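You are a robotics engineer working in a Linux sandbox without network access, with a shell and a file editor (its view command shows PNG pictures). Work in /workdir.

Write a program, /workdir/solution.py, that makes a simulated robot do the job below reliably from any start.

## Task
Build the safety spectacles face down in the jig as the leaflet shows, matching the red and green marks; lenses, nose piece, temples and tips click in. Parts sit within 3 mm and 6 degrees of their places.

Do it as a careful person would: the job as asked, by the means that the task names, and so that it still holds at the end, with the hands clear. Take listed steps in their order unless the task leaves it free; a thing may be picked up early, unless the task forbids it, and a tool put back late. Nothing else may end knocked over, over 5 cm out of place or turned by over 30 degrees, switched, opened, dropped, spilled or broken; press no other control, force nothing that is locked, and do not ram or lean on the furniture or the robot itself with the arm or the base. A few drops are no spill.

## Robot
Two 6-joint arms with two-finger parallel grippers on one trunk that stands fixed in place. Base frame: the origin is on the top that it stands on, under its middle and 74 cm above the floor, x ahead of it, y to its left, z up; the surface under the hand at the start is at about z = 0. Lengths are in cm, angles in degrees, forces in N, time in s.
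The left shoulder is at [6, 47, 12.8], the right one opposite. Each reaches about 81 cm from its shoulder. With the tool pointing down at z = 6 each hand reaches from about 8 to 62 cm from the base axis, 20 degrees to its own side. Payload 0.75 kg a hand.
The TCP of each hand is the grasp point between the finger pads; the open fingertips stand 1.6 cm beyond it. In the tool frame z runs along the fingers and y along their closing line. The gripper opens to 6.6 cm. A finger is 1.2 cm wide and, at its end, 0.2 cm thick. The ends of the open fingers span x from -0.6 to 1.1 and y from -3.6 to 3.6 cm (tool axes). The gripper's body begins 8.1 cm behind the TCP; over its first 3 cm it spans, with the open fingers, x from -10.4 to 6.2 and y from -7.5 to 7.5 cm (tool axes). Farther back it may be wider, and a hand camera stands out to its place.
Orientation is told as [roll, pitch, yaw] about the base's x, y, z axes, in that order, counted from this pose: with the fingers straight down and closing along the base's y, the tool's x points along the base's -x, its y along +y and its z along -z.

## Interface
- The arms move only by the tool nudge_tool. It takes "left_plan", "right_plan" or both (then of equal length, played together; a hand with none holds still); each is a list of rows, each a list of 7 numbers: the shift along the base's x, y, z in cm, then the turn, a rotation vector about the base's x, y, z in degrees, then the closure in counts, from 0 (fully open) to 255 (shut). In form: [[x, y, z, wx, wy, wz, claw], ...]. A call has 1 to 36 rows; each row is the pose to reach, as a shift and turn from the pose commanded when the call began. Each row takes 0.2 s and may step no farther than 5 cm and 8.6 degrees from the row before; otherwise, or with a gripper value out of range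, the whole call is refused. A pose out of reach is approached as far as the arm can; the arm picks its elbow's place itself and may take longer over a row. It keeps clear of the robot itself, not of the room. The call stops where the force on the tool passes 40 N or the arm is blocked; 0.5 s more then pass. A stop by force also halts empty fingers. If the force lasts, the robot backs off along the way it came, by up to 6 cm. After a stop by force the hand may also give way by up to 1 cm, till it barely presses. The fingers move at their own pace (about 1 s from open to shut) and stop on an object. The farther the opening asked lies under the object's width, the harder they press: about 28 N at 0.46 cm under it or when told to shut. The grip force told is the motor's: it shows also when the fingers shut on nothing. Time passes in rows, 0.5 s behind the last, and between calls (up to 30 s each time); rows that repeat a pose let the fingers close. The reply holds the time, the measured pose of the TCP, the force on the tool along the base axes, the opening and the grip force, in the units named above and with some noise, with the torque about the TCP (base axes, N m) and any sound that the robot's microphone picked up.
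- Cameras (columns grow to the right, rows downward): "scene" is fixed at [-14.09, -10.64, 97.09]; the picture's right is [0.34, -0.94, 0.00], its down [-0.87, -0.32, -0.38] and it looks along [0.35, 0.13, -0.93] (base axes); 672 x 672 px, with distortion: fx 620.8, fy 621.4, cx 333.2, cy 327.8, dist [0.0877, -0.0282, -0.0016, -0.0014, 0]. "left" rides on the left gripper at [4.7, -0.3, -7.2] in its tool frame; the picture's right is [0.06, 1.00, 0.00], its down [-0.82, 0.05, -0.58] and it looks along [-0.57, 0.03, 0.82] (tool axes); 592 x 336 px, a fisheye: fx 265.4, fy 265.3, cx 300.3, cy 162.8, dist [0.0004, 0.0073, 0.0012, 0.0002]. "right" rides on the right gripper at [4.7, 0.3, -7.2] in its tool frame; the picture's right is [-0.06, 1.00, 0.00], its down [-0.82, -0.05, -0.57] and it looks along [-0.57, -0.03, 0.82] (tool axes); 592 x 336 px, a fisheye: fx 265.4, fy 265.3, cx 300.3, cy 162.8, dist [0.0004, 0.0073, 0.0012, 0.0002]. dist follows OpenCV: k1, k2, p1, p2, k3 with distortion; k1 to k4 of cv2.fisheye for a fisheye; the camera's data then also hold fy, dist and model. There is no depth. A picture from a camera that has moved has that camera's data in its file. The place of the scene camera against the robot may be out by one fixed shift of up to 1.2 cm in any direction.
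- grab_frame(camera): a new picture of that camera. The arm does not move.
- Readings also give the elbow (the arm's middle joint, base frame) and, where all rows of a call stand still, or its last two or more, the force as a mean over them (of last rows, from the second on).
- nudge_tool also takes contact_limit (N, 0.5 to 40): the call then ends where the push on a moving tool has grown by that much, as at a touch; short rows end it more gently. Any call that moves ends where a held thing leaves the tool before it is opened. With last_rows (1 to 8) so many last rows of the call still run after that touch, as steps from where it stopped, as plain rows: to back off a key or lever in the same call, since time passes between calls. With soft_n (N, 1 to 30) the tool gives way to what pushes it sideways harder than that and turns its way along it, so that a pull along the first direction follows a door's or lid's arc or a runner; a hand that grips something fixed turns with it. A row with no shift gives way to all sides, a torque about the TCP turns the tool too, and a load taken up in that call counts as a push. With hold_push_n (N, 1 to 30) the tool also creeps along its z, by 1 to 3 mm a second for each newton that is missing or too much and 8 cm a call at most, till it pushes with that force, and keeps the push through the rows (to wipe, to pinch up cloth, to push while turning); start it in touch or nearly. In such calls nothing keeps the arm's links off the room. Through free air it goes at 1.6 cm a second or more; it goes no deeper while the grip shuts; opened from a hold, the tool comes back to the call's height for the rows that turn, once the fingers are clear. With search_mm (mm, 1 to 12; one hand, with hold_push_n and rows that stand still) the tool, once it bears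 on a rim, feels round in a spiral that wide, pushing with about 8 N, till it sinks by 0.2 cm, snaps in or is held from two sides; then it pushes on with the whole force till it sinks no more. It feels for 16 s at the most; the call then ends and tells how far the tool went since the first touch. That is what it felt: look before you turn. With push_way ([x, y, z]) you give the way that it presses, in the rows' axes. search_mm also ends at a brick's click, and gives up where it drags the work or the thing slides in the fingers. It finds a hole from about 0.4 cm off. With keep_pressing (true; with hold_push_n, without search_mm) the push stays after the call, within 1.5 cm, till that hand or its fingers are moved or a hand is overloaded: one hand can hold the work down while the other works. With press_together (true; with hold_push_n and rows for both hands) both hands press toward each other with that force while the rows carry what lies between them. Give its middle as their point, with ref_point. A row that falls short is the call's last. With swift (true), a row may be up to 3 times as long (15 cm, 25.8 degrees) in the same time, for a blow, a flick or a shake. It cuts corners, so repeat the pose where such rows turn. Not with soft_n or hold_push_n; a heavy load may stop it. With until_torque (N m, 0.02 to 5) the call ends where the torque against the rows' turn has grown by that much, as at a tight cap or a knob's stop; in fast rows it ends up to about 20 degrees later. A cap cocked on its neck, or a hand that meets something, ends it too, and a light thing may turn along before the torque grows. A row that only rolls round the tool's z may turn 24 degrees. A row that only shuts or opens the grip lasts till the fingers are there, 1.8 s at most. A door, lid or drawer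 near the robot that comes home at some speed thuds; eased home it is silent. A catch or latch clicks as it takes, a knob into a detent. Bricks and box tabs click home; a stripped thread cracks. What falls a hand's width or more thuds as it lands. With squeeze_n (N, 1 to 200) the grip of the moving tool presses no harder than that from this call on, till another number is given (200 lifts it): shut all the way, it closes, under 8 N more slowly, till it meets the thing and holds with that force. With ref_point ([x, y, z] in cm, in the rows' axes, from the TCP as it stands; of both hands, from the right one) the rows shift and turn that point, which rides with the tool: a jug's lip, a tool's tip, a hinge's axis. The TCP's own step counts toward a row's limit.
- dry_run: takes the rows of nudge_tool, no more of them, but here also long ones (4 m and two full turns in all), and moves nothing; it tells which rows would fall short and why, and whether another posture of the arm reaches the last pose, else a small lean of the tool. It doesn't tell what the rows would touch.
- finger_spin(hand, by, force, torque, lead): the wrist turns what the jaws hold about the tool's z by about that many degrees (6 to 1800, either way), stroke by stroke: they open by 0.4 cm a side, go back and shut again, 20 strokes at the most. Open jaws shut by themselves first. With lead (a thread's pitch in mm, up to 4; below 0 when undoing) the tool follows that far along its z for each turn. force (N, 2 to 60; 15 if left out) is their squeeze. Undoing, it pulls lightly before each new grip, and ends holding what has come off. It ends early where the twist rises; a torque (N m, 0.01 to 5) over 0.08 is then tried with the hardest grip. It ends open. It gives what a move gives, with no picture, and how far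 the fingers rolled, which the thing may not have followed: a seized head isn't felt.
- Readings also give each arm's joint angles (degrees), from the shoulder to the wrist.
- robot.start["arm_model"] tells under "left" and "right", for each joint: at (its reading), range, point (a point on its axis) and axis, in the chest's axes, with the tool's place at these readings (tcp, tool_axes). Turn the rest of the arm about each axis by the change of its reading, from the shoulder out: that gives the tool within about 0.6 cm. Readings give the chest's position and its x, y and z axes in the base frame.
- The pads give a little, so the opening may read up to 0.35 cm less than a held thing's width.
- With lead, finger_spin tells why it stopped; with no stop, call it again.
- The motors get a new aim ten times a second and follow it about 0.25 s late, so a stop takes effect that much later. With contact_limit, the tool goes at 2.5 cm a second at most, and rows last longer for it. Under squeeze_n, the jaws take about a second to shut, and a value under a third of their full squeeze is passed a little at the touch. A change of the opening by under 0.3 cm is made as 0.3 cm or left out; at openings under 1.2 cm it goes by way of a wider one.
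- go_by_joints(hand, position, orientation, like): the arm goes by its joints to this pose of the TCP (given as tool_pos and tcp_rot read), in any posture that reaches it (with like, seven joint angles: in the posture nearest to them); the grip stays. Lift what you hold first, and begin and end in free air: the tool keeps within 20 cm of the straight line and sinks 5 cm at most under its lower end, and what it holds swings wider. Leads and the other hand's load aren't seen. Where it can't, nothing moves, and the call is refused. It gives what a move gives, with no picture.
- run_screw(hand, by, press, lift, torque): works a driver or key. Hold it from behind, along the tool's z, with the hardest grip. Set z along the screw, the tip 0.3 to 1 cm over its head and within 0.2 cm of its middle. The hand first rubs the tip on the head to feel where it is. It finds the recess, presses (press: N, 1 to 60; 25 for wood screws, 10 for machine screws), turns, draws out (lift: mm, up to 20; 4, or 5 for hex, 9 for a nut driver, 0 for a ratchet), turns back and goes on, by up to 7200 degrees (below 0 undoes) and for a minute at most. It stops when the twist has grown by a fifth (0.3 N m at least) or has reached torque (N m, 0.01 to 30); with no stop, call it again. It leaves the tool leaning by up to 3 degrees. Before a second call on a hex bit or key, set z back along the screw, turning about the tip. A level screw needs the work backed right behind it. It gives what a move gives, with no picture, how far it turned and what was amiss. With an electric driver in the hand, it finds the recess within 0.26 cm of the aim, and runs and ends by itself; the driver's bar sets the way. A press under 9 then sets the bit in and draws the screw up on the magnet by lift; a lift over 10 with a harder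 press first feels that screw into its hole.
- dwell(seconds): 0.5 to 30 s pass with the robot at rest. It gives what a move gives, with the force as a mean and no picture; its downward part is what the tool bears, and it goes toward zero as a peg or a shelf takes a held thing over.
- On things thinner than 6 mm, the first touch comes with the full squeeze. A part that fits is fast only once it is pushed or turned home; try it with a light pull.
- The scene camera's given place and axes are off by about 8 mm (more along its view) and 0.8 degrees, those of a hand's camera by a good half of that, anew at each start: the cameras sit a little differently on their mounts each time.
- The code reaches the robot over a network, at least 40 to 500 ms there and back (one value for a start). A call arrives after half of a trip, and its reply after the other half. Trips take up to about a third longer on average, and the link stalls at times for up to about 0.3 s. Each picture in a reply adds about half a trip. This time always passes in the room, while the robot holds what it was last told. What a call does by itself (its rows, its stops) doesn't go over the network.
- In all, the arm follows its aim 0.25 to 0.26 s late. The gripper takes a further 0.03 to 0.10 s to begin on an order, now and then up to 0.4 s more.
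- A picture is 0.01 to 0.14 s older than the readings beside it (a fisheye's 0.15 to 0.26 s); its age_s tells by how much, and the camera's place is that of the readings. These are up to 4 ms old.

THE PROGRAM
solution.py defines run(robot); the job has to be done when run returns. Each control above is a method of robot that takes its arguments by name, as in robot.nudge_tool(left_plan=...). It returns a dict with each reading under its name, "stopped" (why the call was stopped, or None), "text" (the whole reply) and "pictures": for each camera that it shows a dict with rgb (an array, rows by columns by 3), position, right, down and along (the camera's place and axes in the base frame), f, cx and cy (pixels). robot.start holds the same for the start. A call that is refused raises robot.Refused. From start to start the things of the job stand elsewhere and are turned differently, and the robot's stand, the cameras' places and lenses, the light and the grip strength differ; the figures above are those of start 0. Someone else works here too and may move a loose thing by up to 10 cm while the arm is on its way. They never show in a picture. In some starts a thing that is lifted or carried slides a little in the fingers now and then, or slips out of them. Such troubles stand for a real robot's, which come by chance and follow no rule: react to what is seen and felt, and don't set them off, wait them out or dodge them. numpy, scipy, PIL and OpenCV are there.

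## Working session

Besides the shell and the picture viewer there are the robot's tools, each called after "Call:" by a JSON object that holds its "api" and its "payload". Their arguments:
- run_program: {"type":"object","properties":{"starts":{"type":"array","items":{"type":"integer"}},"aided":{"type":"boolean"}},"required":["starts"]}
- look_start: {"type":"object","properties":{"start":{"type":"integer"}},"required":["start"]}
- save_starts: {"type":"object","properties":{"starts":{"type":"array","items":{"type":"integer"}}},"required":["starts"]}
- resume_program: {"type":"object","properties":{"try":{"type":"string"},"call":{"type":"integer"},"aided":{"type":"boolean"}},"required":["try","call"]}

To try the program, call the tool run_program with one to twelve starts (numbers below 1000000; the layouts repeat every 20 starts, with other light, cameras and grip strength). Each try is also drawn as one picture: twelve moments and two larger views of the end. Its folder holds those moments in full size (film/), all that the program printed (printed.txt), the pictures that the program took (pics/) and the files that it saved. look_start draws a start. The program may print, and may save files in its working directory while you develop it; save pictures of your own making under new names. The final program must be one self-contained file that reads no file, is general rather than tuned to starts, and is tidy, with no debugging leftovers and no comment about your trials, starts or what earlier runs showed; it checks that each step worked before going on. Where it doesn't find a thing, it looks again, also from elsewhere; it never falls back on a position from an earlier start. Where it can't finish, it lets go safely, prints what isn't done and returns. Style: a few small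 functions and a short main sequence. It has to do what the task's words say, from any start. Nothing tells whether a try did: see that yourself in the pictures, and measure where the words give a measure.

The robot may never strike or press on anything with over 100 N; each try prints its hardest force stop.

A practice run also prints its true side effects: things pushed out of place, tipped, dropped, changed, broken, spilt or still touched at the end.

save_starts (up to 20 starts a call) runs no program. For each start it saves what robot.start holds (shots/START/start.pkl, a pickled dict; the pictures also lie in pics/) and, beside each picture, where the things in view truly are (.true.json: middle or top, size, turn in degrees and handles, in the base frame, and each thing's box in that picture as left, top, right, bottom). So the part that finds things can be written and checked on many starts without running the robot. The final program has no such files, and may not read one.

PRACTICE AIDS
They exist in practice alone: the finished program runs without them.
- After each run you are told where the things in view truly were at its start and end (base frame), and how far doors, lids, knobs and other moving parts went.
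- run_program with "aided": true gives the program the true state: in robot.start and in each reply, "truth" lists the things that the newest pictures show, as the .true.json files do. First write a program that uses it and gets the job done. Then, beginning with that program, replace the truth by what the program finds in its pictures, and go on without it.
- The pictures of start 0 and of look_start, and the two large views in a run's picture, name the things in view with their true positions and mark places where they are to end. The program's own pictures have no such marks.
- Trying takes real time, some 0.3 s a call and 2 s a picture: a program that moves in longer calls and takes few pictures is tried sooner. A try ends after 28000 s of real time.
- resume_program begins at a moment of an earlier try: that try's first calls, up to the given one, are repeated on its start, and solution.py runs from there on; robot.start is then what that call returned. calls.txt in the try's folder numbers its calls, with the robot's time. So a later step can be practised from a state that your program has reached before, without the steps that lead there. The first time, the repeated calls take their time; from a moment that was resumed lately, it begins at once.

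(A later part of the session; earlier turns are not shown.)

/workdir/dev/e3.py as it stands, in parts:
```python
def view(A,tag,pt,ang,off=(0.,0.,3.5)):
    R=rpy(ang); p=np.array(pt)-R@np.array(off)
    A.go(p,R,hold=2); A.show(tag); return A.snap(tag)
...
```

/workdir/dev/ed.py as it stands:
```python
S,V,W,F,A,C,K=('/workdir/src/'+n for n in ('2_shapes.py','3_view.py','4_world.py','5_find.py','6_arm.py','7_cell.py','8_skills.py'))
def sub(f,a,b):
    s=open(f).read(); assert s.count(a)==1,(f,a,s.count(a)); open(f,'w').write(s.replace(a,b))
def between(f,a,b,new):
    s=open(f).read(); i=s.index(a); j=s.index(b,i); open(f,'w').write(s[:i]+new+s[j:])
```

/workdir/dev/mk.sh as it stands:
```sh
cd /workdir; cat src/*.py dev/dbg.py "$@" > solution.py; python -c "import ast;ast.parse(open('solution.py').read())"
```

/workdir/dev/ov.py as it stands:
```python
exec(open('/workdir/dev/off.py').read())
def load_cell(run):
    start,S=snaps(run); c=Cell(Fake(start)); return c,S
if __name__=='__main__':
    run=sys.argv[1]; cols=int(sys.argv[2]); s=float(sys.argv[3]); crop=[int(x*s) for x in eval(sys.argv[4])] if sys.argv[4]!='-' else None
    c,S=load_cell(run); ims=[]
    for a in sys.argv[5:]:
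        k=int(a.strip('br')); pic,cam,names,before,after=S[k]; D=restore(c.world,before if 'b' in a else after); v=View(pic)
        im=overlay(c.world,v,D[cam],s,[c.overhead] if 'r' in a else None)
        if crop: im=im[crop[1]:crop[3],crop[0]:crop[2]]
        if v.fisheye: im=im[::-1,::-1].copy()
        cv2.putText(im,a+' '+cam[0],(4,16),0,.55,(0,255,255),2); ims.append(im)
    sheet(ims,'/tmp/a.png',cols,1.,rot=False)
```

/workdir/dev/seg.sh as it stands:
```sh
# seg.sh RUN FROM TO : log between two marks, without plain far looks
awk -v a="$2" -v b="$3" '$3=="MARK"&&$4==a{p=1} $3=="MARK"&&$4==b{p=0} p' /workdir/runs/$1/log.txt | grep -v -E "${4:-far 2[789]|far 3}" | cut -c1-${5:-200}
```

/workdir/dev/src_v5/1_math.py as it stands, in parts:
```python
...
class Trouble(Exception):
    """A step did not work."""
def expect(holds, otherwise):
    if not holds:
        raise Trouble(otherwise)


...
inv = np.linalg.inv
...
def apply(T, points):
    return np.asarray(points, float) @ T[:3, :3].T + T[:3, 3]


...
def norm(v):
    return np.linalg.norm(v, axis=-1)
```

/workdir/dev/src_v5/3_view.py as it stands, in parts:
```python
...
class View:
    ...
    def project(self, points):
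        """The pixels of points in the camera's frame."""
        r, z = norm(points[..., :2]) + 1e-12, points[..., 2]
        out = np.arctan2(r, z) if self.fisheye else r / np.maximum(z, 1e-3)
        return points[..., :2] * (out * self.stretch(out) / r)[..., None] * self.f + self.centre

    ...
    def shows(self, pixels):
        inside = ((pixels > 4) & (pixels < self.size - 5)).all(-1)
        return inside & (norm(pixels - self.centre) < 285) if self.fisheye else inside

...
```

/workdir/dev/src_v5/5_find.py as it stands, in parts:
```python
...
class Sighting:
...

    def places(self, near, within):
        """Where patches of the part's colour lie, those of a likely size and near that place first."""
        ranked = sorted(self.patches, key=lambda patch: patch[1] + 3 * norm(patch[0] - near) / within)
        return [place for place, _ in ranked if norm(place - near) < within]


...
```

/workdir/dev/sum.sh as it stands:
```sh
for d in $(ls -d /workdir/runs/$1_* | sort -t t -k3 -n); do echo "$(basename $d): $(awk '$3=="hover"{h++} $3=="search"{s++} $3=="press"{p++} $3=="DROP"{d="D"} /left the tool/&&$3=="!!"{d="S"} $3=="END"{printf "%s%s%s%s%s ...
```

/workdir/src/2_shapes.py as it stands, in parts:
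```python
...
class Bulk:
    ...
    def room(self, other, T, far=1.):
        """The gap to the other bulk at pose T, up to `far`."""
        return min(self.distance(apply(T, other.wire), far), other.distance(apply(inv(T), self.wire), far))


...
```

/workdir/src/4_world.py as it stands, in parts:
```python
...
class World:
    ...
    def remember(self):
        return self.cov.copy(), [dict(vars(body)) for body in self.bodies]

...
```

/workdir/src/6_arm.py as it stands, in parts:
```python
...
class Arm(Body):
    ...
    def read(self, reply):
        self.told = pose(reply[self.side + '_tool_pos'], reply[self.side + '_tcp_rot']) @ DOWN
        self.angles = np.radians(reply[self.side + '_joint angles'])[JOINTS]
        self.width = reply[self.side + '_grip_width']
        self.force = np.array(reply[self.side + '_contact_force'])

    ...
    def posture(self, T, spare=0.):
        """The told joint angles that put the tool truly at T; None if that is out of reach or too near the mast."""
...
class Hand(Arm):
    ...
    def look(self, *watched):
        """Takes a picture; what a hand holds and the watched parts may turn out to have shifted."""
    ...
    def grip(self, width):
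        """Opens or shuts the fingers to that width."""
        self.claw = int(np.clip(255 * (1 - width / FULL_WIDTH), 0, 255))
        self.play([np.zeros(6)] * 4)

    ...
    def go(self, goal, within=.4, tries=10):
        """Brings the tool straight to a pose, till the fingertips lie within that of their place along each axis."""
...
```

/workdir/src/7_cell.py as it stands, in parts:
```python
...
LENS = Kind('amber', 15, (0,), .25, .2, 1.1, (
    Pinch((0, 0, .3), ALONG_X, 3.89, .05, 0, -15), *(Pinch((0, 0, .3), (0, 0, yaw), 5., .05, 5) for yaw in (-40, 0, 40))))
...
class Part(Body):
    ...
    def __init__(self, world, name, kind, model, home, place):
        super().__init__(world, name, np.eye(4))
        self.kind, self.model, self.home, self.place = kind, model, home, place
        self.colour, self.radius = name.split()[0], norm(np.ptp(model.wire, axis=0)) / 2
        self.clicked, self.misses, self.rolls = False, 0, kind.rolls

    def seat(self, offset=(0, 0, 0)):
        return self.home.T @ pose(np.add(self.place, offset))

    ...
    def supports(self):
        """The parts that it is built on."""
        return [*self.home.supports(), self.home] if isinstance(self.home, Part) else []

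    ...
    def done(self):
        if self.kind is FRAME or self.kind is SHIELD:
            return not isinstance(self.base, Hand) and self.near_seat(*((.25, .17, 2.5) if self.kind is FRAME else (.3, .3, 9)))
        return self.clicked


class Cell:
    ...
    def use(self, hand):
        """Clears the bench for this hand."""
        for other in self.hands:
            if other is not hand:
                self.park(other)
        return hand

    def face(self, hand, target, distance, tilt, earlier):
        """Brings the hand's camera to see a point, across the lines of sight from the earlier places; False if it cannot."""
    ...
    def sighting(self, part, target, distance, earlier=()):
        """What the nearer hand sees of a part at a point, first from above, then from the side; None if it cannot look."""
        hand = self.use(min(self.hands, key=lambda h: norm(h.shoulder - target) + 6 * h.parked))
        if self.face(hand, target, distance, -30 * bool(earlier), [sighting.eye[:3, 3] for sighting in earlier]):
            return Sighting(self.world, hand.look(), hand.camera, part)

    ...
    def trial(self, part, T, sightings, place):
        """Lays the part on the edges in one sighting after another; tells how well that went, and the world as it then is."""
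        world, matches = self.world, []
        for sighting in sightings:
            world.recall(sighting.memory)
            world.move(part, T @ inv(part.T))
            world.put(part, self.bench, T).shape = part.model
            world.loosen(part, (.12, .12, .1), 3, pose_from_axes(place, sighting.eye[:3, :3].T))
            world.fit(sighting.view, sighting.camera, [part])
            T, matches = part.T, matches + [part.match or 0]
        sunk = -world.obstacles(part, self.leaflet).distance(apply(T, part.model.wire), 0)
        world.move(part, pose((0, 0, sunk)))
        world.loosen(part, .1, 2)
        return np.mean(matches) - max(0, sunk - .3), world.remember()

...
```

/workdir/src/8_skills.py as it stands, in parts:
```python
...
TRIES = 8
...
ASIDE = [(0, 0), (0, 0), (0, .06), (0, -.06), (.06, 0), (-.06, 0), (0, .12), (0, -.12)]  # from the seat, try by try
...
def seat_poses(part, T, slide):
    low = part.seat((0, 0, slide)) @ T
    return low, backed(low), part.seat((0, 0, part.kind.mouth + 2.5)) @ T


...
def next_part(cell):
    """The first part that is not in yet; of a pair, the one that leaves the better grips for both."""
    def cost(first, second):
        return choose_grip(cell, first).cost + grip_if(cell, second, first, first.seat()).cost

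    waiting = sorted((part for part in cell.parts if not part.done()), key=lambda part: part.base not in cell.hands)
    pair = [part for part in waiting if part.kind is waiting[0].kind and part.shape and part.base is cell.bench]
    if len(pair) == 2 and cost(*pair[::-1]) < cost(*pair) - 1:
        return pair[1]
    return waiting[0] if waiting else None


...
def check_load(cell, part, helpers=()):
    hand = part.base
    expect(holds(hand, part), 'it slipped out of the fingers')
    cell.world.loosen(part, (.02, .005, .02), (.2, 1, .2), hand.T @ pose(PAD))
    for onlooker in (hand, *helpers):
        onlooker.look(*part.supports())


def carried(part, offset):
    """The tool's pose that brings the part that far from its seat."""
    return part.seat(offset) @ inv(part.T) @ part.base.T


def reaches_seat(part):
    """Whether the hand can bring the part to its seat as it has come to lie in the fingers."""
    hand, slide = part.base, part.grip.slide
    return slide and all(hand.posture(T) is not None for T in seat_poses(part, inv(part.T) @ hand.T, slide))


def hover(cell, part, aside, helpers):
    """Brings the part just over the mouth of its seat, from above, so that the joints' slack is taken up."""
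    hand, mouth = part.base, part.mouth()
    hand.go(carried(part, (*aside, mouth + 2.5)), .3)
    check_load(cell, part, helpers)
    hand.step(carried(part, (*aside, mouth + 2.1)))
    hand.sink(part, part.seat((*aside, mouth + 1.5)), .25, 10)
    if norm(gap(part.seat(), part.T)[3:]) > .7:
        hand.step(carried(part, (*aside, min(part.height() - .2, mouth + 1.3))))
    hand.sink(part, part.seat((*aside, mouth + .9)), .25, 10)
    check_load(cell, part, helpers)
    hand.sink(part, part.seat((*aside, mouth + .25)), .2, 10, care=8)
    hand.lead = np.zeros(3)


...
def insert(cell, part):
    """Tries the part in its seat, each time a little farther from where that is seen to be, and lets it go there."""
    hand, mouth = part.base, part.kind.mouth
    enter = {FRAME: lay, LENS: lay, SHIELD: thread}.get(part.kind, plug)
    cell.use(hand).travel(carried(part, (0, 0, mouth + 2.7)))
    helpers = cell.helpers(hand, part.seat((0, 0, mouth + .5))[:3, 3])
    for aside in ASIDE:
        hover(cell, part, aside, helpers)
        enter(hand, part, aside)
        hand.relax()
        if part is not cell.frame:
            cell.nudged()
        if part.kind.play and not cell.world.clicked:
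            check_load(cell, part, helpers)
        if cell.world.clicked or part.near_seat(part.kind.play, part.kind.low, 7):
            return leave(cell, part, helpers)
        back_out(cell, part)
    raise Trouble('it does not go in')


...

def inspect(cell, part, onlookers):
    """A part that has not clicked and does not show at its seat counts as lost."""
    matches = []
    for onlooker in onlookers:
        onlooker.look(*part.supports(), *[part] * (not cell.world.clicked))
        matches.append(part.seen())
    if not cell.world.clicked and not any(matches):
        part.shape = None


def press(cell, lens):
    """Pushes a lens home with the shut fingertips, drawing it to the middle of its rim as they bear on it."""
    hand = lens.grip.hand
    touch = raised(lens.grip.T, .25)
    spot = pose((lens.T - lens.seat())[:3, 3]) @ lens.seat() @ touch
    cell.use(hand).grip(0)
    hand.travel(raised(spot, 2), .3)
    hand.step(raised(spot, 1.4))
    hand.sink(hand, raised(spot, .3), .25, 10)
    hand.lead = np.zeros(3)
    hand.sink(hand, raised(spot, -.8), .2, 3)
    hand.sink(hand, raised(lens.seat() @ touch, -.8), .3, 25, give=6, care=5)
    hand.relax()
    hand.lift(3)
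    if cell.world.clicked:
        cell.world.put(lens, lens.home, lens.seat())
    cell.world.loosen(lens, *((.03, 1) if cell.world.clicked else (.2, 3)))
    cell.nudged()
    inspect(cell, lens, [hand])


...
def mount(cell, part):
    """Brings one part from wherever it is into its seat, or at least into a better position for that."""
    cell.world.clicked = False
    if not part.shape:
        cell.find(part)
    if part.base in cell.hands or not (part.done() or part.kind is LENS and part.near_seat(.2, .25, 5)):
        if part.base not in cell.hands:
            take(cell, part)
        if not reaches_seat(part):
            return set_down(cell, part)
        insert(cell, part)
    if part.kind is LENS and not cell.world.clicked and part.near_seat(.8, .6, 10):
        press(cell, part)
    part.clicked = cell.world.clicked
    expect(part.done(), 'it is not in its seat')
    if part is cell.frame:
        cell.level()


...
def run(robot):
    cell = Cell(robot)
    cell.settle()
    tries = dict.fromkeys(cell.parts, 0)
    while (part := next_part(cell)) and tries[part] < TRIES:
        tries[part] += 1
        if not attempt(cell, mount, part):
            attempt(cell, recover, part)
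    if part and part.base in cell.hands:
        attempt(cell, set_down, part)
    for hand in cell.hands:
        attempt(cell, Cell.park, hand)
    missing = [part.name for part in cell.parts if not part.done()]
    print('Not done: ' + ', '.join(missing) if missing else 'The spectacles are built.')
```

```bash
cd /workdir; export OMP_NUM_THREADS=1 OPENBLAS_NUM_THREADS=1; cat > /tmp/e.py <<'E'
exec(open('/workdir/dev/ed.py').read())
between(K,"def inspect(cell, part, onlookers):","def press(cell, lens):",'''def inspect(cell, part, onlookers):
    """Looks at a part at its seat. Unless it has clicked it must show well there, if need be from more sides, or counts as lost."""
    clicked, eyes, proof = cell.world.clicked, [], 0
    for k, hand in enumerate([*onlookers, onlookers[0], onlookers[0]]):
        if k >= len(onlookers) and (clicked or proof > .35 or not cell.face(cell.use(hand), part.T[:3, 3], 15, -30, eyes)):
            break
        hand.look(*part.supports(), *[part] * (not clicked))
        eyes.append(hand.camera.T[:3, 3])
        proof += max(0, (part.match or 0) - .35)
    if not (clicked or proof > .35):
        part.shape = None


''')
between(K,"def reaches_seat(part):","def hover(",'''def reaches_seat(cell, part):
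    """Whether the hand can bring the part to its seat as it has come to lie in the fingers."""
    hand, slide, obstacles = part.base, part.grip.slide, cell.world.obstacles(*cell.hands)
    return slide and all(hand.posture(T) is not None and obstacles.room(hand.housing, T) > 0
                         for T in seat_poses(part, inv(part.T) @ hand.T, slide))


''')
sub(K,"        if not reaches_seat(part):","        if not reaches_seat(cell, part):")
sub(K,'''    hand.go(carried(part, (*aside, mouth + 2.5)), .3)
    check_load(cell, part, helpers)
''','''    hand.go(carried(part, (*aside, mouth + 2.5)), .3)
    check_load(cell, part, helpers)
    expect(reaches_seat(cell, part), 'it has turned in the fingers')
''')
sub(K,"    for aside in ASIDE:\n","    for aside in np.multiply(ASIDE, 1 + part.jams % 3):\n")
sub(K,"    raise Trouble('it does not go in')","    part.jams += 1\n    raise Trouble('it does not go in')")
sub(C,"self.clicked, self.misses, self.rolls = False, 0, kind.rolls","self.clicked, self.rolls = False, kind.rolls\n        self.tries = self.misses = self.jams = 0  # in all, of the fingers, and in the seat")
sub(K,'''    waiting = sorted((part for part in cell.parts if not part.done()), key=lambda part: part.base not in cell.hands)
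    pair = [part for part in waiting if part.kind is waiting[0].kind and part.shape and part.base is cell.bench]
''','''    def turn(part):
        return part.base not in cell.hands, [p.kind for p in cell.parts].index(part.kind), part.tries // 4

    waiting = sorted((part for part in cell.parts if not part.done()), key=turn)
    pair = [part for part in waiting if turn(part) == turn(waiting[0]) and part.shape and part.base is cell.bench]
''')
sub(K,'''"""The first part that is not in yet; of a pair, the one that leaves the better grips for both."""''','''"""The first part that is not in yet; of a pair, the one that has failed less or leaves the better grips for both."""''')
sub(K,'''    tries = dict.fromkeys(cell.parts, 0)
    while (part := next_part(cell)) and tries[part] < TRIES:
        tries[part] += 1
''','''    while (part := next_part(cell)) and part.tries < TRIES:
        part.tries += 1
''')
sub(F,'''    def places(self, near, within):''','''    def dot(self, part):
        """If the part is a lens that faces the camera: whether its dot shows."""
        T = inv(self.eye) @ part.T
        if part.kind is LENS and T[:3, 2] @ T[:3, 3] < -.55 * norm(T[:3, 3]):
            x, y = np.int32(self.view.project(apply(T, part.model.centres[1])))
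            return (self.maps[y - 8:y + 9, x - 8:x + 9, 1] > 0).sum() > 8

    def places(self, near, within):''')
sub(C,'''        return np.mean(matches) - max(0, sunk - .3), world.remember()''','''        twin = {sighting.dot(part) for sighting in sightings} - {None} == {False}  # the other lens, upside down
        return np.mean(matches) - max(0, sunk - .3) - twin, world.remember()''')
E
python /tmp/e.py; python dev/fset.py; time python dev/f5.py len; cat dev/x4.py
```

```text
291 Counter({('len', True): 91, ('shi', False): 51, ('pie', True): 40, ('tip', True): 32, ('tem', False): 32, ('pie', False): 13, ('len', False): 10, ('shi', True): 10, ('tem', True): 10, ('tip', False): 2})
 98 031_start24 redlen MISS old 0 near 1 share 0.87 match 0.46 err [ 0.2 -0.3  0.2] tilt 0+26 dyaw -4 0.9s
246 032_start46 redlen WRONG old 1 near 1 share 0.91 match 0.97 err [ 1.2  0.6 -0. ] tilt 0+0 dyaw 1 1.2s
247 032_start46 redlen WRONG old 1 near 1 share 0.94 match 0.99 err [ 1.2  0.6 -0.1] tilt 150+1 dyaw -178 1.1s
248 032_start46 redlen WRONG old 1 near 1 share 0.89 match 0.90 err [ 1.3  0.5 -0.1] tilt 150+1 dyaw -178 1.3s
249 032_start46 redlen WRONG old 1 near 1 share 0.92 match 0.99 err [ 1.3  0.4 -0.1] tilt 150+1 dyaw -179 1.1s
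250 032_start46 redlen WRONG old 1 near 1 share 0.92 match 0.96 err [ 1.3  0.5 -0.1] tilt 150+2 dyaw -178 1.2s
251 032_start46 redlen WRONG old 1 near 1 share 0.72 match 0.91 err [ 1.2  0.3 -0. ] tilt 180-1 dyaw -179 1.2s
252 032_start46 grelen WRONG old 1 near 1 share 0.77 match 0.83 err [ 1.4  0.4 -0.1] tilt 29+0 dyaw 6 1.2s
264 032_start51 grelen WRONG old 1 near 1 share 0.89 match 0.91 err [ 0.1 -0.  -0.1] tilt 164+0 dyaw 177 1.2s
269 032_start52 redlen WRONG old 1 near 1 share 0.82 match 0.97 err [-0.1  0.4 -0. ] tilt 180-1 dyaw -180 1.1s
270 032_start52 redlen WRONG old 1 near 1 share 0.82 match 0.97 err [-0.1  0.5 -0. ] tilt 180-2 dyaw 179 1.2s
271 032_start52 redlen WRONG old 1 near 1 share 0.83 match 0.98 err [-0.1  0.4  0. ] tilt 180-1 dyaw -180 1.2s
272 032_start52 redlen WRONG old 1 near 1 share 0.89 match 0.98 err [-0.1  0.5 -0. ] tilt 180-2 dyaw 179 1.2s
273 032_start52 redlen WRONG old 1 near 1 share 0.82 match 0.97 err [-0.1  0.4  0. ] tilt 180-1 dyaw -180 1.1s
[(('len', 'MISS'), 1), (('len', 'WRONG'), 13), (('len', 'ok'), 87)]

def plan_drops(start):
    r = np.random.default_rng(int(abs(start['left_tool_pos'][0] * 1e4 + start['right_tool_pos'][1] * 777)))
    if r.uniform() < .75: DROP[str(r.choice(['redlen', 'grelen']))] = r.uniform(.05, .99)
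    GIVE_UP[0] = 6; log('PLAN', DROP)
real	1m42.982s
user	3m6.728s
sys	0m9.458s
```

```bash
cd /workdir; grep start58 /tmp/f5.txt; sed -i 's/GIVE_UP\[0\] = 6/GIVE_UP[0] = 5/' dev/x4.py; sh dev/mk.sh dev/x4.py; cp -r src dev/src_v6; python -m pyflakes solution.py 2>/dev/null | head
```

```text
288 032_start58 redlen ok old 1 near 1 share 0.92 match 0.84 err [-0.5 -0.1 -0. ] tilt 0+1 dyaw -1 1.2s
289 032_start58 redlen ok old 1 near 1 share 0.92 match 0.57 err [-0.5  0.   0.1] tilt 0+1 dyaw 1 1.1s
```

Call:
{"api": "run_program", "payload": {"starts": [45,46,47,48,52,56,57,58], "aided": true}}

```text
start 45: the program ran to its end; ended at 1314 s after 792 calls; force stops 0; side effects: none; picture: runs/033_start45/film.png
truly, at the start (base frame, cm): frame front middle [17.5, 32.0, 3.0], turned -90.0 degrees; side shield middle [17.1, -10.5, 3.2], turned -90.0 degrees; side shield middle [17.1, -15.5, 3.2], turned -90.0 degrees; red-dot lens middle [27.0, 36.3, 2.8], turned -89.0 degrees; red-band temple middle [26.0, -10.5, 6.2], turned -90.0 degrees; ear tip middle [24.9, -20.5, 4.0], turned -90.0 degrees; green-dot lens middle [27.2, 28.4, 2.7], turned -84.0 degrees; green-band temple middle [26.0, -15.5, 6.2], turned -90.0 degrees; ear tip middle [24.9, -25.5, 4.0], turned -90.0 degrees; nose piece middle [15.4, -4.2, 1.2], turned -42.0 degrees; leaflet middle [47.4, 3.4, 13.3], turned -103.0 degrees; steel test ball middle [39.0, 34.0, 1.2], turned -90.0 degrees
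truly, at the end (base frame, cm): frame front middle [21.0, 7.0, 3.6], turned -90.0 degrees; side shield middle [20.5, 14.2, 5.9], turned -90.0 degrees; side shield middle [20.6, -0.3, 5.9], turned -90.0 degrees; red-dot lens middle [20.9, 10.7, 3.5], turned -89.0 degrees; red-band temple middle [21.9, 14.2, 8.9], turned -90.0 degrees; ear tip middle [21.2, -0.2, 15.4], turned -89.0 degrees; green-dot lens middle [21.0, 3.2, 3.5], turned -90.0 degrees; green-band temple middle [22.0, -0.2, 8.9], turned -90.0 degrees; ear tip middle [21.1, 14.2, 15.4], turned -91.0 degrees; nose piece middle [21.0, 7.0, 4.0], turned -91.0 degrees; steel test ball middle [39.0, 34.0, 1.2], turned -90.0 degrees
green lens: it is not where it was
green lens: dropped on purpose
The spectacles are built.

start 46: the program ran to its end; ended at 1621 s after 902 calls; force stops 0; side effects: none; picture: runs/033_start46/film.png
truly, at the start (base frame, cm): frame front middle [17.5, 17.0, 3.0], turned -90.0 degrees; side shield middle [17.1, -25.5, 3.2], turned -90.0 degrees; side shield middle [17.1, -30.5, 3.2], turned -90.0 degrees; red-dot lens middle [26.6, 22.4, 2.8], turned -88.0 degrees; red-band temple middle [26.0, -25.5, 6.2], turned -90.0 degrees; ear tip middle [24.9, -35.5, 4.0], turned -90.0 degrees; green-dot lens middle [26.9, 13.4, 2.7], turned -93.0 degrees; green-band temple middle [26.0, -30.5, 6.2], turned -90.0 degrees; ear tip middle [24.9, -40.5, 4.0], turned -90.0 degrees; nose piece middle [14.0, -19.9, 1.1], turned 115.0 degrees; steel test ball middle [39.0, 19.0, 1.2], turned -90.0 degrees; leaflet middle [48.0, -11.7, 13.3], turned -94.0 degrees
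truly, at the end (base frame, cm): frame front middle [21.0, -8.0, 3.6], turned -89.0 degrees; side shield middle [20.5, -0.8, 5.9], turned -90.0 degrees; side shield middle [20.7, -15.2, 5.9], turned -90.0 degrees; red-dot lens middle [21.0, -4.3, 3.5], turned -89.0 degrees; red-band temple middle [21.9, -0.8, 8.9], turned -90.0 degrees; ear tip middle [21.2, -15.2, 15.4], turned -91.0 degrees; green-dot lens middle [21.0, -11.8, 3.5], turned -90.0 degrees; green-band temple middle [22.1, -15.2, 8.9], turned -90.0 degrees; ear tip middle [21.0, -0.8, 15.4], turned -90.0 degrees; nose piece middle [21.1, -8.0, 4.0], turned -91.0 degrees; steel test ball middle [39.0, 19.0, 1.2], turned -90.0 degrees; leaflet middle [48.0, -11.7, 13.3], turned -94.0 degrees
red lens: dropped on purpose
The spectacles are built.

start 47: the program ran to its end; ended at 1791 s after 944 calls; force stops 0; side effects: none; picture: runs/033_start47/film.png
truly, at the start (base frame, cm): frame front middle [27.5, 32.0, 3.0], turned -90.0 degrees; side shield middle [27.1, -10.5, 3.2], turned -90.0 degrees; side shield middle [27.1, -15.5, 3.2], turned -90.0 degrees; red-dot lens middle [37.0, 37.0, 2.8], turned -90.0 degrees; red-band temple middle [36.0, -10.5, 6.2], turned -90.0 degrees; ear tip middle [34.9, -20.5, 4.0], turned -90.0 degrees; green-dot lens middle [36.3, 28.3, 2.7], turned -94.0 degrees; green-band temple middle [36.0, -15.5, 6.2], turned -90.0 degrees; ear tip middle [34.9, -25.5, 4.0], turned -90.0 degrees; nose piece middle [36.7, 1.9, 1.0], turned -170.0 degrees; leaflet middle [54.8, -3.0, 13.3], turned -75.0 degrees; steel test ball middle [49.0, 34.0, 1.2], turned -90.0 degrees
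truly, at the end (base frame, cm): frame front middle [31.0, 6.9, 3.6], turned -89.0 degrees; side shield middle [30.5, 14.1, 5.9], turned -91.0 degrees; side shield middle [30.6, -0.3, 5.9], turned -88.0 degrees; red-dot lens middle [30.9, 10.7, 3.5], turned -89.0 degrees; red-band temple middle [31.9, 14.1, 8.9], turned -89.0 degrees; ear tip middle [31.2, -0.3, 15.4], turned -88.0 degrees; green-dot lens middle [31.0, 3.2, 3.5], turned -90.0 degrees; green-band temple middle [32.0, -0.3, 8.9], turned -88.0 degrees; ear tip middle [31.0, 14.1, 15.4], turned -89.0 degrees; nose piece middle [31.0, 6.9, 4.0], turned -90.0 degrees; steel test ball middle [49.0, 34.0, 1.2], turned -90.0 degrees
red lens: dropped on purpose
The spectacles are built.

start 48: the program ran to its end; ended at 1469 s after 817 calls; force stops 0; side effects: none; picture: runs/033_start48/film.png
truly, at the start (base frame, cm): frame front middle [27.5, 22.0, 3.0], turned -90.0 degrees; side shield middle [27.1, -20.5, 3.2], turned -90.0 degrees; side shield middle [27.1, -25.5, 3.2], turned -90.0 degrees; red-dot lens middle [37.0, 27.0, 2.8], turned -90.0 degrees; red-band temple middle [36.0, -20.5, 6.2], turned -90.0 degrees; ear tip middle [34.9, -30.5, 4.0], turned -90.0 degrees; green-dot lens middle [37.2, 20.0, 2.3], turned -93.0 degrees; green-band temple middle [36.0, -25.5, 6.2], turned -90.0 degrees; ear tip middle [34.9, -35.5, 4.0], turned -90.0 degrees; nose piece middle [38.2, -14.6, 0.8], turned 92.0 degrees; leaflet middle [56.8, -13.7, 13.3], turned -106.0 degrees; steel test ball middle [49.0, 24.0, 1.2], turned -90.0 degrees
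truly, at the end (base frame, cm): frame front middle [30.9, -3.1, 3.6], turned -90.0 degrees; side shield middle [30.5, 4.2, 5.9], turned -92.0 degrees; side shield middle [30.6, -10.2, 5.9], turned -90.0 degrees; red-dot lens middle [30.9, 0.7, 3.5], turned -90.0 degrees; red-band temple middle [31.9, 4.1, 8.9], turned -89.0 degrees; ear tip middle [31.1, -10.2, 15.4], turned -90.0 degrees; green-dot lens middle [31.0, -6.8, 3.5], turned -90.0 degrees; green-band temple middle [32.0, -10.3, 8.9], turned -90.0 degrees; ear tip middle [31.0, 4.2, 15.4], turned -91.0 degrees; nose piece middle [31.0, -3.1, 4.0], turned -90.0 degrees; steel test ball middle [49.0, 24.0, 1.2], turned -90.0 degrees
The spectacles are built.

start 52: the program ran to its end; ended at 1557 s after 888 calls; force stops 0; side effects: none; picture: runs/033_start52/film.png
truly, at the start (base frame, cm): frame front middle [17.5, 27.0, 3.0], turned -90.0 degrees; side shield middle [17.1, -15.5, 3.2], turned -90.0 degrees; side shield middle [17.1, -20.5, 3.2], turned -90.0 degrees; red-dot lens middle [27.0, 32.0, 2.8], turned -90.0 degrees; red-band temple middle [26.0, -15.5, 6.2], turned -90.0 degrees; ear tip middle [24.9, -25.5, 4.0], turned -90.0 degrees; green-dot lens middle [26.5, 22.5, 2.8], turned -88.0 degrees; green-band temple middle [26.0, -20.5, 6.2], turned -90.0 degrees; ear tip middle [24.9, -30.5, 4.0], turned -90.0 degrees; nose piece middle [8.6, 4.8, 0.8], turned -158.0 degrees; leaflet middle [46.2, -6.9, 13.3], turned -106.0 degrees; steel test ball middle [39.0, 29.0, 1.2], turned -90.0 degrees
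truly, at the end (base frame, cm): frame front middle [21.0, 1.9, 3.6], turned -90.0 degrees; side shield middle [20.5, 9.2, 5.9], turned -90.0 degrees; side shield middle [20.6, -5.2, 5.9], turned -90.0 degrees; red-dot lens middle [20.9, 5.7, 3.5], turned -89.0 degrees; red-band temple middle [21.9, 9.2, 8.9], turned -90.0 degrees; ear tip middle [21.2, -5.2, 15.4], turned -89.0 degrees; green-dot lens middle [21.0, -1.8, 3.5], turned -90.0 degrees; green-band temple middle [22.0, -5.2, 8.9], turned -90.0 degrees; ear tip middle [21.0, 9.1, 15.4], turned -90.0 degrees; nose piece middle [21.0, 1.9, 4.0], turned -89.0 degrees; steel test ball middle [39.0, 29.0, 1.2], turned -90.0 degrees
red lens: dropped on purpose
The spectacles are built.

start 56: the program ran to its end; ended at 1687 s after 951 calls; force stops 0; side effects: none; picture: runs/033_start56/film.png
truly, at the start (base frame, cm): frame front middle [22.5, 32.0, 3.0], turned -90.0 degrees; side shield middle [22.1, -10.5, 3.2], turned -90.0 degrees; side shield middle [22.1, -15.5, 3.2], turned -90.0 degrees; red-dot lens middle [31.6, 36.4, 2.8], turned -88.0 degrees; red-band temple middle [31.0, -10.5, 6.2], turned -90.0 degrees; ear tip middle [29.9, -20.5, 4.0], turned -90.0 degrees; green-dot lens middle [31.7, 30.0, 2.3], turned -90.0 degrees; green-band temple middle [31.0, -15.5, 6.2], turned -90.0 degrees; ear tip middle [29.9, -25.5, 4.0], turned -90.0 degrees; nose piece middle [37.2, -1.2, 0.8], turned 80.0 degrees; leaflet middle [52.6, -3.1, 13.3], turned -90.0 degrees; steel test ball middle [44.0, 34.0, 1.2], turned -90.0 degrees
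truly, at the end (base frame, cm): frame front middle [26.0, 7.0, 3.6], turned -90.0 degrees; side shield middle [25.5, 14.3, 5.9], turned -93.0 degrees; side shield middle [25.6, -0.2, 5.9], turned -90.0 degrees; red-dot lens middle [25.9, 10.7, 3.5], turned -90.0 degrees; red-band temple middle [26.9, 14.2, 8.9], turned -90.0 degrees; ear tip middle [26.1, -0.2, 15.4], turned -89.0 degrees; green-dot lens middle [26.0, 3.2, 3.5], turned -89.0 degrees; green-band temple middle [27.0, -0.2, 8.9], turned -88.0 degrees; ear tip middle [26.1, 14.2, 15.4], turned -91.0 degrees; nose piece middle [26.0, 7.0, 4.0], turned -90.0 degrees; steel test ball middle [44.0, 34.0, 1.2], turned -90.0 degrees
The spectacles are built.

start 57: the program ran to its end; ended at 1507 s after 928 calls; force stops 0; side effects: none; picture: runs/033_start57/film.png
truly, at the start (base frame, cm): frame front middle [27.5, 32.0, 3.0], turned -90.0 degrees; side shield middle [27.1, -10.5, 3.2], turned -90.0 degrees; side shield middle [27.1, -15.5, 3.2], turned -90.0 degrees; red-dot lens middle [37.5, 36.0, 2.8], turned -90.0 degrees; red-band temple middle [36.0, -10.5, 6.2], turned -90.0 degrees; ear tip middle [34.9, -20.5, 4.0], turned -90.0 degrees; green-dot lens middle [37.0, 27.0, 2.8], turned -90.0 degrees; green-band temple middle [36.0, -15.5, 6.2], turned -90.0 degrees; ear tip middle [34.9, -25.5, 4.0], turned -90.0 degrees; nose piece middle [21.6, 0.8, 0.8], turned 146.0 degrees; steel test ball middle [49.0, 34.0, 1.2], turned -90.0 degrees; leaflet middle [59.3, -0.9, 13.3], turned -75.0 degrees
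truly, at the end (base frame, cm): frame front middle [31.0, 7.0, 3.6], turned -90.0 degrees; side shield middle [30.6, 14.2, 5.9], turned -91.0 degrees; side shield middle [30.6, -0.3, 5.9], turned -90.0 degrees; red-dot lens middle [31.0, 10.7, 3.5], turned -89.0 degrees; red-band temple middle [32.0, 14.2, 8.9], turned -90.0 degrees; ear tip middle [31.1, -0.2, 15.4], turned -90.0 degrees; green-dot lens middle [31.0, 3.2, 3.5], turned -91.0 degrees; green-band temple middle [32.0, -0.2, 8.9], turned -90.0 degrees; ear tip middle [31.2, 14.2, 15.4], turned -90.0 degrees; nose piece middle [31.1, 6.9, 4.0], turned -89.0 degrees; steel test ball middle [49.0, 34.0, 1.2], turned -90.0 degrees
The spectacles are built.

start 58: the program ran to its end; ended at 1676 s after 861 calls; force stops 0; side effects: none; picture: runs/033_start58/film.png
truly, at the start (base frame, cm): frame front middle [22.5, 27.0, 3.0], turned -90.0 degrees; side shield middle [22.1, -15.5, 3.2], turned -90.0 degrees; side shield middle [22.1, -20.5, 3.2], turned -90.0 degrees; red-dot lens middle [32.0, 32.0, 2.8], turned -90.0 degrees; red-band temple middle [31.0, -15.5, 6.2], turned -90.0 degrees; ear tip middle [29.9, -25.5, 4.0], turned -90.0 degrees; green-dot lens middle [31.9, 22.1, 2.8], turned -90.0 degrees; green-band temple middle [31.0, -20.5, 6.2], turned -90.0 degrees; ear tip middle [29.9, -30.5, 4.0], turned -90.0 degrees; nose piece middle [38.1, -27.1, 0.8], turned -112.0 degrees; leaflet middle [53.1, -7.5, 13.3], turned -86.0 degrees; steel test ball middle [44.0, 29.0, 1.2], turned -90.0 degrees
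truly, at the end (base frame, cm): frame front middle [26.0, 1.9, 3.6], turned -89.0 degrees; side shield middle [22.1, -15.5, 3.2], turned -90.0 degrees; side shield middle [25.7, -5.3, 5.9], turned -87.0 degrees; red-dot lens middle [26.0, 5.7, 3.5], turned -89.0 degrees; red-band temple middle [5.7, -23.4, 0.2], turned -162.0 degrees; ear tip middle [26.2, -5.3, 15.4], turned -88.0 degrees; green-dot lens middle [26.0, -1.8, 3.5], turned -91.0 degrees; green-band temple middle [27.1, -5.2, 8.9], turned -85.0 degrees; ear tip middle [29.9, -30.5, 4.0], turned -90.0 degrees; nose piece middle [26.1, 1.9, 4.0], turned -89.0 degrees; steel test ball middle [44.0, 29.0, 1.2], turned -90.0 degrees
red lens: dropped on purpose
red temple: it has turned in the fingers
red temple: it has turned in the fingers
red temple: the fingers missed it
red temple: it has turned in the fingers
red temple: the fingers missed it
The spectacles are built.
```

```bash
cd /workdir; sh dev/sum.sh 033; sh dev/seg.sh 033_start58 redtem0 greshi0 | grep -v -E "look [0-9]+ . [0-9.]+s redtem:[0-9.]+ $" | sed 's/  */ /g' | cut -c1-240 | head -120
```

```text
033_start45: fra+@109 redlen+@270 grelen-@323 grelen-D@376 grelen+@503 nospie+@627 gretem+s1@739 redtem+@831 greshi+@952 redshi+@1063 redtip+@1173 gretip+@1282 
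033_start46: fra+@117 redlen-D@199 redlen+@358 grelen+@544 nospie-@706 nospie+@827 gretem+@938 redtem+s1@1073 greshi+@1198 redshi+@1320 redtip+@1478 gretip+@1592 
033_start47: fra+@135 redlen-D@216 redlen-@321 redlen+@493 grelen+@664 nospie-@798 nospie+@933 gretem+s1@1056 redtem+s1@1187 greshi+@1365 redshi+@1472 redtip+@1629 gretip+@1764 
033_start48: fra+@133 redlen+@307 grelen+@484 nospie+@647 gretem+@770 redtem+@872 greshi+@1021 redshi+2@1190 redtip+@1321 gretip+@1443 
033_start52: fra+@131 redlen-D@203 redlen+@361 grelen+@524 nospie+@689 gretem+s1@809 redtem+2s2@1014 greshi+@1149 redshi+@1272 redtip+@1414 gretip+@1533 
033_start56: fra+@128 redlen+@295 grelen+@452 nospie+3s2@721 gretem+2s1@882 redtem+@1032 greshi+@1209 redshi+@1358 redtip+@1492 gretip+2@1662 
033_start57: fra+@129 redlen+@298 grelen+@456 nospie+s1@588 gretem+2s2@755 redtem+s1@907 greshi+@1032 redshi+2@1199 redtip+@1353 gretip+@1481 
033_start58: fra+@132 redlen-D@210 redlen+@366 grelen+@524 nospie+s1@682 gretem+s1@790 redtem-2s1@939 redtem-@979 redtem-@1088 redtem-@1148 redtem-@1236 redtem-@1293 redtem-@1340 redtem-@1418 greshi+@1524 gretip+@1649 
 448 790 MARK redtem0
 457 826 look 127 r 0.7s ben:0.89 redtem:0.92 |redtem moved [-0.01 0. 0.01 0.3 0.09 -0.04]
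 459 829 look 128 r 0.6s ben:0.90 redtem:0.91 |redtem moved [-0.01 -0. -0.02 0.04 -0.06 0.11]
 465 836 go True 6 [ 0.03 -0.04 0.04 -0.01 0.05 0.09] [ 3. 4. -1.]
 470 841 look 129 r 0.7s ben:0.83 fra:0.83 redtem:0.84 |redtem moved [0.03 0.03 0.01 1.18 0.11 1.32] |fra moved [-0.01 0. -0.02 -0.07 -0.01 0.04]
 470 841 take redtem [ 4.07 -24.76 0.84 1.32 0.66 1.07] (err [ 0.17 -0.08 -0.04] tilt 0 yaw -90.0 z 9.8) inhand [-0. 0.05 0.04 0.84 1.02 0.95] grip right direct w0.88 open 2.3 [ -0
 479 875 face l True far 18 az 160 el 24
 480 875 look 130 r 0.2s ben:1.00 fra:1.00 redtem:0.86 |redtem moved [-0.02 0.02 -0.01 0.14 0.29 0.1 ] |fra moved [-0.04 -0.05 0.11 0.15 -0.03 -0.05]
 481 875 look 131 l 0.5s ben:0.88 fra:0.91 grelen:0.53 redtem:0.91 |redtem moved [-0.06 -0.03 -0.01 -0.99 -0.04 0.32] |fra moved [-0.05 -0.05 0.03 -0.36 -0.13 0. ]
 482 878 sink 0 off [-0.04 -0. -0. ] F [ 4. 7. -1.] lead [-0.3 -0.05 0.4 ]
 497 893 sink 15 off [ 0.05 -0.02 -0.16] F [1. 3. 0.] lead [-0.18 0.06 -0.87]
 498 893 look 132 r 0.2s ben:0.98 fra:0.93 redtem:0.78 |redtem moved [-0. 0.01 -0. 0.16 0.03 0.11] |fra moved [-0. 0.01 0.03 -0.13 0.07 0.04]
 499 893 look 133 l 2.3s ben:0.89 fra:0.91 redtem:0.71 redshi:0.58 |redtem moved [-0.01 -0.04 -0.01 -0.39 0.06 -0.13] |fra moved [ 0. 0.01 -0.04 0.06 0.03 0.03]
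 514 911 sink 15 off [-0.08 -0.05 -0.02] F [2. 3. 1.] lead [ 0.11 -0.01 -1.19]
 514 911 hover redtem [-0.08 -0.05 1.05 0.68 -0.31 0.3 ] (err [ 0.08 -0.02 -0.01] tilt 1 yaw -91.0 z 10.0)
 517 914 sink 3 off [0.05 0.03 0.63] F [-1. -0. 2.] lead [-0.05 0.05 -0.45]
 519 933 search ['the right tool went since the first touch: [-0.03, 0.35, -0.1]']
 519 933 plug r w0.77 redtem [ 0.18 0.6 0.66 2.6 -0.78 -0.95] (err [-0.01 -0.35 0.1 ] tilt 10 yaw -93.0 z 9.6)
 525 939 look 134 r 0.2s ben:0.99 fra:1.00 redtem:0.82 |redtem moved [ 0.02 -0.58 0.13 -10.84 -0.37 0.17] |fra moved [-0.01 -0.08 -0.01 0.1 -0.05 0.19]
 526 939 look 135 l 1.4s ben:0.88 fra:0.92 grelen:0.42 redtem:0.96 redshi:0.58 |redtem moved [-0.02 -0.72 0.11 -8.99 0.24 -1.28] |fra moved [ 0.05 -0.01 0. 0.05 -0.02 0.24]
 526 939 hover TROUBLE it has turned in the fingers
 526 939 TROUBLE red temple it has turned in the fingers
 526 939 END redtem False [ 0.13 -1.09 3.88 -19.8 -0.47 -1.25] (err [-0.03 0.02 -0.01] tilt 20 yaw -93.0 z 12.5) frame [-0.03 -0.07 0.05 0.02 0.09 0.35] (err [-0.42 0.09 -0.04] tilt 0 y
 527 943 recover redtem [ 0.25 -1.16 4.16 -19.9 -0.72 -1.64] (err [ 0.07 -0.14 0.06] tilt 19 yaw -93.0 z 12.7)
 527 943 MARK redtem1
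 532 967 look 136 r 0.2s ben:1.00 redtem:0.75 |redtem moved [-0.06 0.06 -0.06 0.4 0.75 -0.13]
 535 971 sink 2 off [-0.31 -0.08 0. ] F [-2. -0. 2.] lead [ 0.21 -0.04 -0.14]
 537 973 sink 2 off [-0.3 -0.07 1.38] F [-9. -1. 14.] lead [ 0.31 0.07 -0.18]
 542 979 set_down redtem [ -4.82 -53.29 -2.67 -88.46 0.23 -77.81] (err [0.18 0.03 0.56] tilt 90 yaw -8.0 z 0.2)
 542 979 END redtem False [ -4.82 -53.29 -2.67 -88.46 0.23 -77.81] (err [0.18 0.03 0.56] tilt 90 yaw -8.0 z 0.2) frame [-0.03 -0.06 0.05 0.02 0.09 0.33] (err [-0.42 0.09 -0.03] tilt 0 yaw -8
 542 979 MARK redtem2
 548 1004 face r True far 24 az 178 el 70
 549 1004 look 137 r 0.2s ben:0.99 fra:0.96 redshi:0.40 
 552 1018 face r True far 23 az 100 el 39
 553 1018 look 138 r 0.1s 
 554 1023 face r True far 24 az 41 el 53
 555 1023 look 139 r 0.1s ben:1.00 
 555 1023 recognise (array([ 22.26, -44.21, 0.2 , 90.34, 25.14, 103.23]), '1.20') redtem [ -4.83 -53.27 -2.67 -88.36 0.22 -77.84] (err [0.18 0.04 0.57] tilt 90 yaw -8.0 z 0.2)
 555 1023 examine True redtem [ -4.79 -53.43 -3.12 -88.36 -7.03 -77.54] (err [ 0.2 -0.07 0.11] tilt 90 yaw -8.0 z 0.2) [ 22.19 -44.12 1. ]
 560 1040 look 155 r 0.4s ben:0.97 redtem:0.94 |redtem moved [ 0.04 -0. 0.08 2.03 -0.05 3.27]
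 563 1043 look 156 r 0.1s ben:1.00 redtem:0.91 |redtem moved [-0.02 0.04 -0.05 0.16 0.13 2.35]
 565 1046 go True 2 [-0.01 -0.02 0.09 -0.1 -0.25 0.12] [2. 0. 6.]
 570 1051 look 157 r 0.3s ben:1.00 redtem:0.84 |redtem moved [-0.07 0.07 -0.01 -1.16 1.36 0.22] |fra moved [-0.06 -0.01 -0.04 0.01 0.09 0.07]
 570 1051 take redtem [ -4.74 -53.26 0.39 -87.35 -1.36 -78.68] (err [ 0.19 -0.03 0.12] tilt 90 yaw 141.0 z 3.8) inhand [ 0.14 0.04 0. 0.86 -1.31 -0.4 ] grip right direct w0.88 open 1.6 [ -
 577 1071 go False 4 [ 0.07 -0.18 0.13 -0.05 0.22 0.04] [ 2. 5. -2.]
 581 1088 face l True far 17 az 160 el 22
 582 1088 look 158 r 0.2s ben:1.00 fra:1.00 redtem:0.90 |redtem moved [ 0.03 -0.03 0.01 -0.24 -0.3 -0.23] |fra moved [-0.15 -0.13 0.15 0.09 0.07 -0.25]
 583 1088 look 159 l 0.6s ben:0.89 fra:0.89 redtem:0.97 redshi:0.54 |redtem moved [-0.07 -0.11 0.06 -2.12 0.18 0.9 ] |fra moved [-0.06 -0.06 0.06 -0.13 -0.03 0.02]
 583 1088 hover TROUBLE it has turned in the fingers
 583 1088 TROUBLE red temple it has turned in the fingers
 583 1088 END redtem False [ 0.41 -0.01 3.72 -2.15 -0.25 0.65] (err [0.12 0.01 0.06] tilt 3 yaw -89.0 z 12.6) frame [-0.02 -0.07 0.05 0.03 0.11 0.47] (err [-0.42 0.06 -0.04] tilt 0 yaw -89.0 z
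 584 1092 recover redtem [ 0.42 -0.01 3.81 -2.05 -0.25 0.75] (err [0.13 0.01 0.05] tilt 3 yaw -89.0 z 12.7)
 584 1092 MARK redtem3
 591 1131 look 160 r 0.2s ben:1.00 redtem:0.81 |redtem moved [-0. 0.01 -0.01 0.07 0.02 0.13]
 595 1135 sink 3 off [-0.07 -0.04 -0. ] F [ 0. -4. 2.] lead [0.12 0.4 0.34]
 601 1142 sink 6 off [0.06 0.23 0.97] F [-1. -2. 9.] lead [-0.14 -0.66 -0.58]
 606 1148 set_down redtem [-11.04 -16.71 -3.11 -90.29 0.75 127.37] (err [ 0.04 -0.07 0.01] tilt 90 yaw -164.0 z 0.2)
 606 1148 END redtem False [-11.04 -16.71 -3.11 -90.29 0.75 127.37] (err [ 0.04 -0.07 0.01] tilt 90 yaw -164.0 z 0.2) frame [-0.02 -0.07 0.05 0.03 0.11 0.47] (err [-0.43 0.06 -0.04] tilt 0 y
 606 1148 MARK redtem4
 613 1181 face r True far 24 az -61 el 70
 614 1181 look 161 r 0.5s ben:0.97 fra:0.97 
 616 1191 face r True far 23 az -101 el 39
 617 1191 look 162 r 0.6s ben:0.95 fra:0.90 nospie:0.50 gretem:0.58 
 619 1201 face r True far 24 az -158 el 68
 620 1201 look 163 r 0.6s ben:0.98 fra:0.99 redlen:0.52 nospie:0.57 greshi:0.00 
 620 1201 recognise (array([ 15.68, -7.67, 0.29, -88.65, -15.9 , 127.11]), '1.17') redtem [-11.07 -16.7 -3.11 -90.26 0.78 127.25] (err [ 0.03 -0.07 0.03] tilt 90 yaw -164.0 z 0.2)
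 620 1201 examine True redtem [-10.99 -16.72 -3.1 88.55 15.62 -53.75] (err [ 0.07 -0.05 0.2 ] tilt 90 yaw -164.0 z 0.2) [15.63 -7.66 1. ]
 625 1222 look 179 r 0.3s ben:1.00 redtem:0.73 |redtem moved [ 0.08 -0.15 0.23 1.09 -0.83 6.95]
 627 1224 look 180 r 0.1s ben:1.00 redtem:0.88 |redtem moved [ 0.02 -0.02 -0.02 -0.41 0.24 2.23]
 632 1230 go True 5 [-0.03 -0. -0.04 0.08 0.2 0.02] [-1. 5. -4.]
 637 1236 take TROUBLE the fingers missed it
 637 1236 TROUBLE red temple the fingers missed it
 637 1236 END redtem False [-11.07 -16.79 -3. -88.01 -6.55 127.2 ] (err [ 0.04 -0.28 0.35] tilt 90 yaw -169.0 z 0.2) frame [-0.01 -0.08 0.05 0.02 0.13 0.56] (err [-0.44 0.05 -0.04] tilt 0 y
 637 1236 recover redtem [-11.07 -16.79 -3. -88.01 -6.55 127.2 ] (err [ 0.04 -0.28 0.35] tilt 90 yaw -169.0 z 0.2)
 637 1236 MARK redtem5
 640 1241 look 181 r 0.4s ben:0.97 redtem:0.94 |redtem moved [-0.45 0.1 -0.05 1.84 5.54 2.03]
 643 1244 look 182 r 0.2s ben:1.00 redtem:0.91 |redtem moved [-0.05 0.05 -0.01 -0.59 0.17 2.9 ]
 648 1250 go False 5 [ 0.14 -0.16 -0.09 0.36 -0.53 0.31] [-1. -7. 7.]
 653 1255 look 183 r 0.3s ben:0.98 redtem:0.84 |redtem moved [ 0.01 0.06 -0.04 -0.98 0.15 0.6 ] |fra moved [-0.03 0.02 -0.06 0.08 0.15 0.12]
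 653 1255 take redtem [-10.76 -16.9 0.45 -87.28 -1.31 121.2 ] (err [ 0.01 -0.09 0.28] tilt 90 yaw -58.0 z 3.8) inhand [ 0.27 0.04 -0.05 0.57 -1.68 1.1 ] grip right direct w0.88 open 1.6 [ 
 660 1293 face l True far 18 az 159 el 24
 661 1293 look 184 r 0.2s ben:1.00 fra:1.00 redtem:0.85 |redtem moved [-0.02 -0.03 0.01 -0.01 0.31 -0.72] |fra moved [-0.15 -0.09 0.05 0.13 -0.01 -0.37]
 662 1293 look 185 l 0.7s ben:0.89 fra:0.90 redtem:0.94 |redtem moved [ 0.05 -0.01 -0.07 -2.37 0.29 0.59] |fra moved [ 0.07 0.09 -0.08 0.14 0.03 0.08]
 662 1293 hover TROUBLE it has turned in the fingers
 662 1293 TROUBLE red temple it has turned in the fingers
 662 1293 END redtem False [ 0.21 -0.08 2.76 -2.99 0.76 -0.08] (err [ 0.01 0.03 -0. ] tilt 3 yaw -90.0 z 11.7) frame [-0.01 -0.08 0.05 0.02 0.14 0.61] (err [-0.44 0.04 -0.03] tilt 0 yaw -89.
 663 1296 recover redtem [ 0.22 -0.08 2.72 -2.99 0.76 -0.08] (err [0.01 0.03 0.06] tilt 3 yaw -90.0 z 11.6)
 663 1296 MARK redtem6
 669 1326 look 186 r 0.4s ben:1.00 redtem:0.83 |redtem moved [-0.03 0.12 -0.05 0.75 0.39 0.3 ]
 673 1331 sink 3 off [ 0.04 -0.01 0.02] F [-1. 1. 3.] lead [ 0.12 0.01 -0.06]
 676 1334 sink 3 off [ 0.07 -0.02 1.13] F [ 1. -7. 14.] lead [-0.16 0.05 -0.11]
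 681 1340 set_down redtem [-17.18 -29.01 -3.1 -89.63 0.47 130.2 ] (err [ 0.08 -0.1 0.11] tilt 90 yaw -160.0 z 0.2)
 681 1340 END redtem False [-17.18 -29.01 -3.1 -89.63 0.47 130.2 ] (err [ 0.08 -0.1 0.11] tilt 90 yaw -160.0 z 0.2) frame [-0.01 -0.08 0.05 0.02 0.15 0.61] (err [-0.44 0.04 -0.04] tilt 0 y
 681 1340 MARK redtem7
 687 1367 face r True far 23 az -62 el 70
 688 1367 look 187 r 0.5s ben:0.95 fra:0.95 greshi:0.53 redshi:0.51 
 689 1373 face r True far 24 az -80 el 55
 690 1373 look 188 r 0.6s ben:0.95 fra:1.00 greshi:0.60 redshi:0.28 
 693 1387 face r True far 23 az 19 el 39
 694 1387 look 189 r 0.1s ben:1.00 
 694 1387 recognise (array([ 9.77, -20.17, 0.42, 90.8 , 19.75, -49.5 ]), '1.16') redtem [-17.19 -29.02 -3.07 -89.61 0.39 130.18] (err [ 0.07 -0.11 0.13] tilt 90 yaw -160.0 z 0.2)
 694 1387 examine True redtem [-17.14 -28.98 -3. 90.26 16.92 -49.6 ] (err [ 0.12 -0.08 0.14] tilt 90 yaw -160.0 z 0.2) [ 9.67 -20.08 1. ]
 699 1405 look 205 r 0.4s ben:0.92 redtem:0.91 redshi:0.55 |redtem moved [ 0.01 0.07 0. 2.35 0.38 -1.23]
 701 1407 look 206 r 0.2s ben:0.94 redtem:0.85 redshi:0.41 |redtem moved [ 0.01 -0.03 0.03 0.54 -0.07 -0.13]
 703 1410 go False 2 [ 0.01 -0.05 -0.07 0.03 -0.17 0.16] [ 0. -6. 16.]
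 708 1418 take TROUBLE the fingers missed it
 708 1418 TROUBLE red temple the fingers missed it
 708 1418 END redtem False [-17.19 -29.03 -3.09 -87.32 -18.24 129.95] (err [ 0.2 -0.46 0.33] tilt 90 yaw -162.0 z 0.2) frame [-0.01 -0.08 0.05 0.02 0.15 0.61] (err [-0.44 0.05 -0.04] tilt 0 y
 708 1418 recover redtem [-17.19 -29.03 -3.09 -87.32 -18.24 129.95] (err [ 0.2 -0.46 0.33] tilt 90 yaw -162.0 z 0.2)
```

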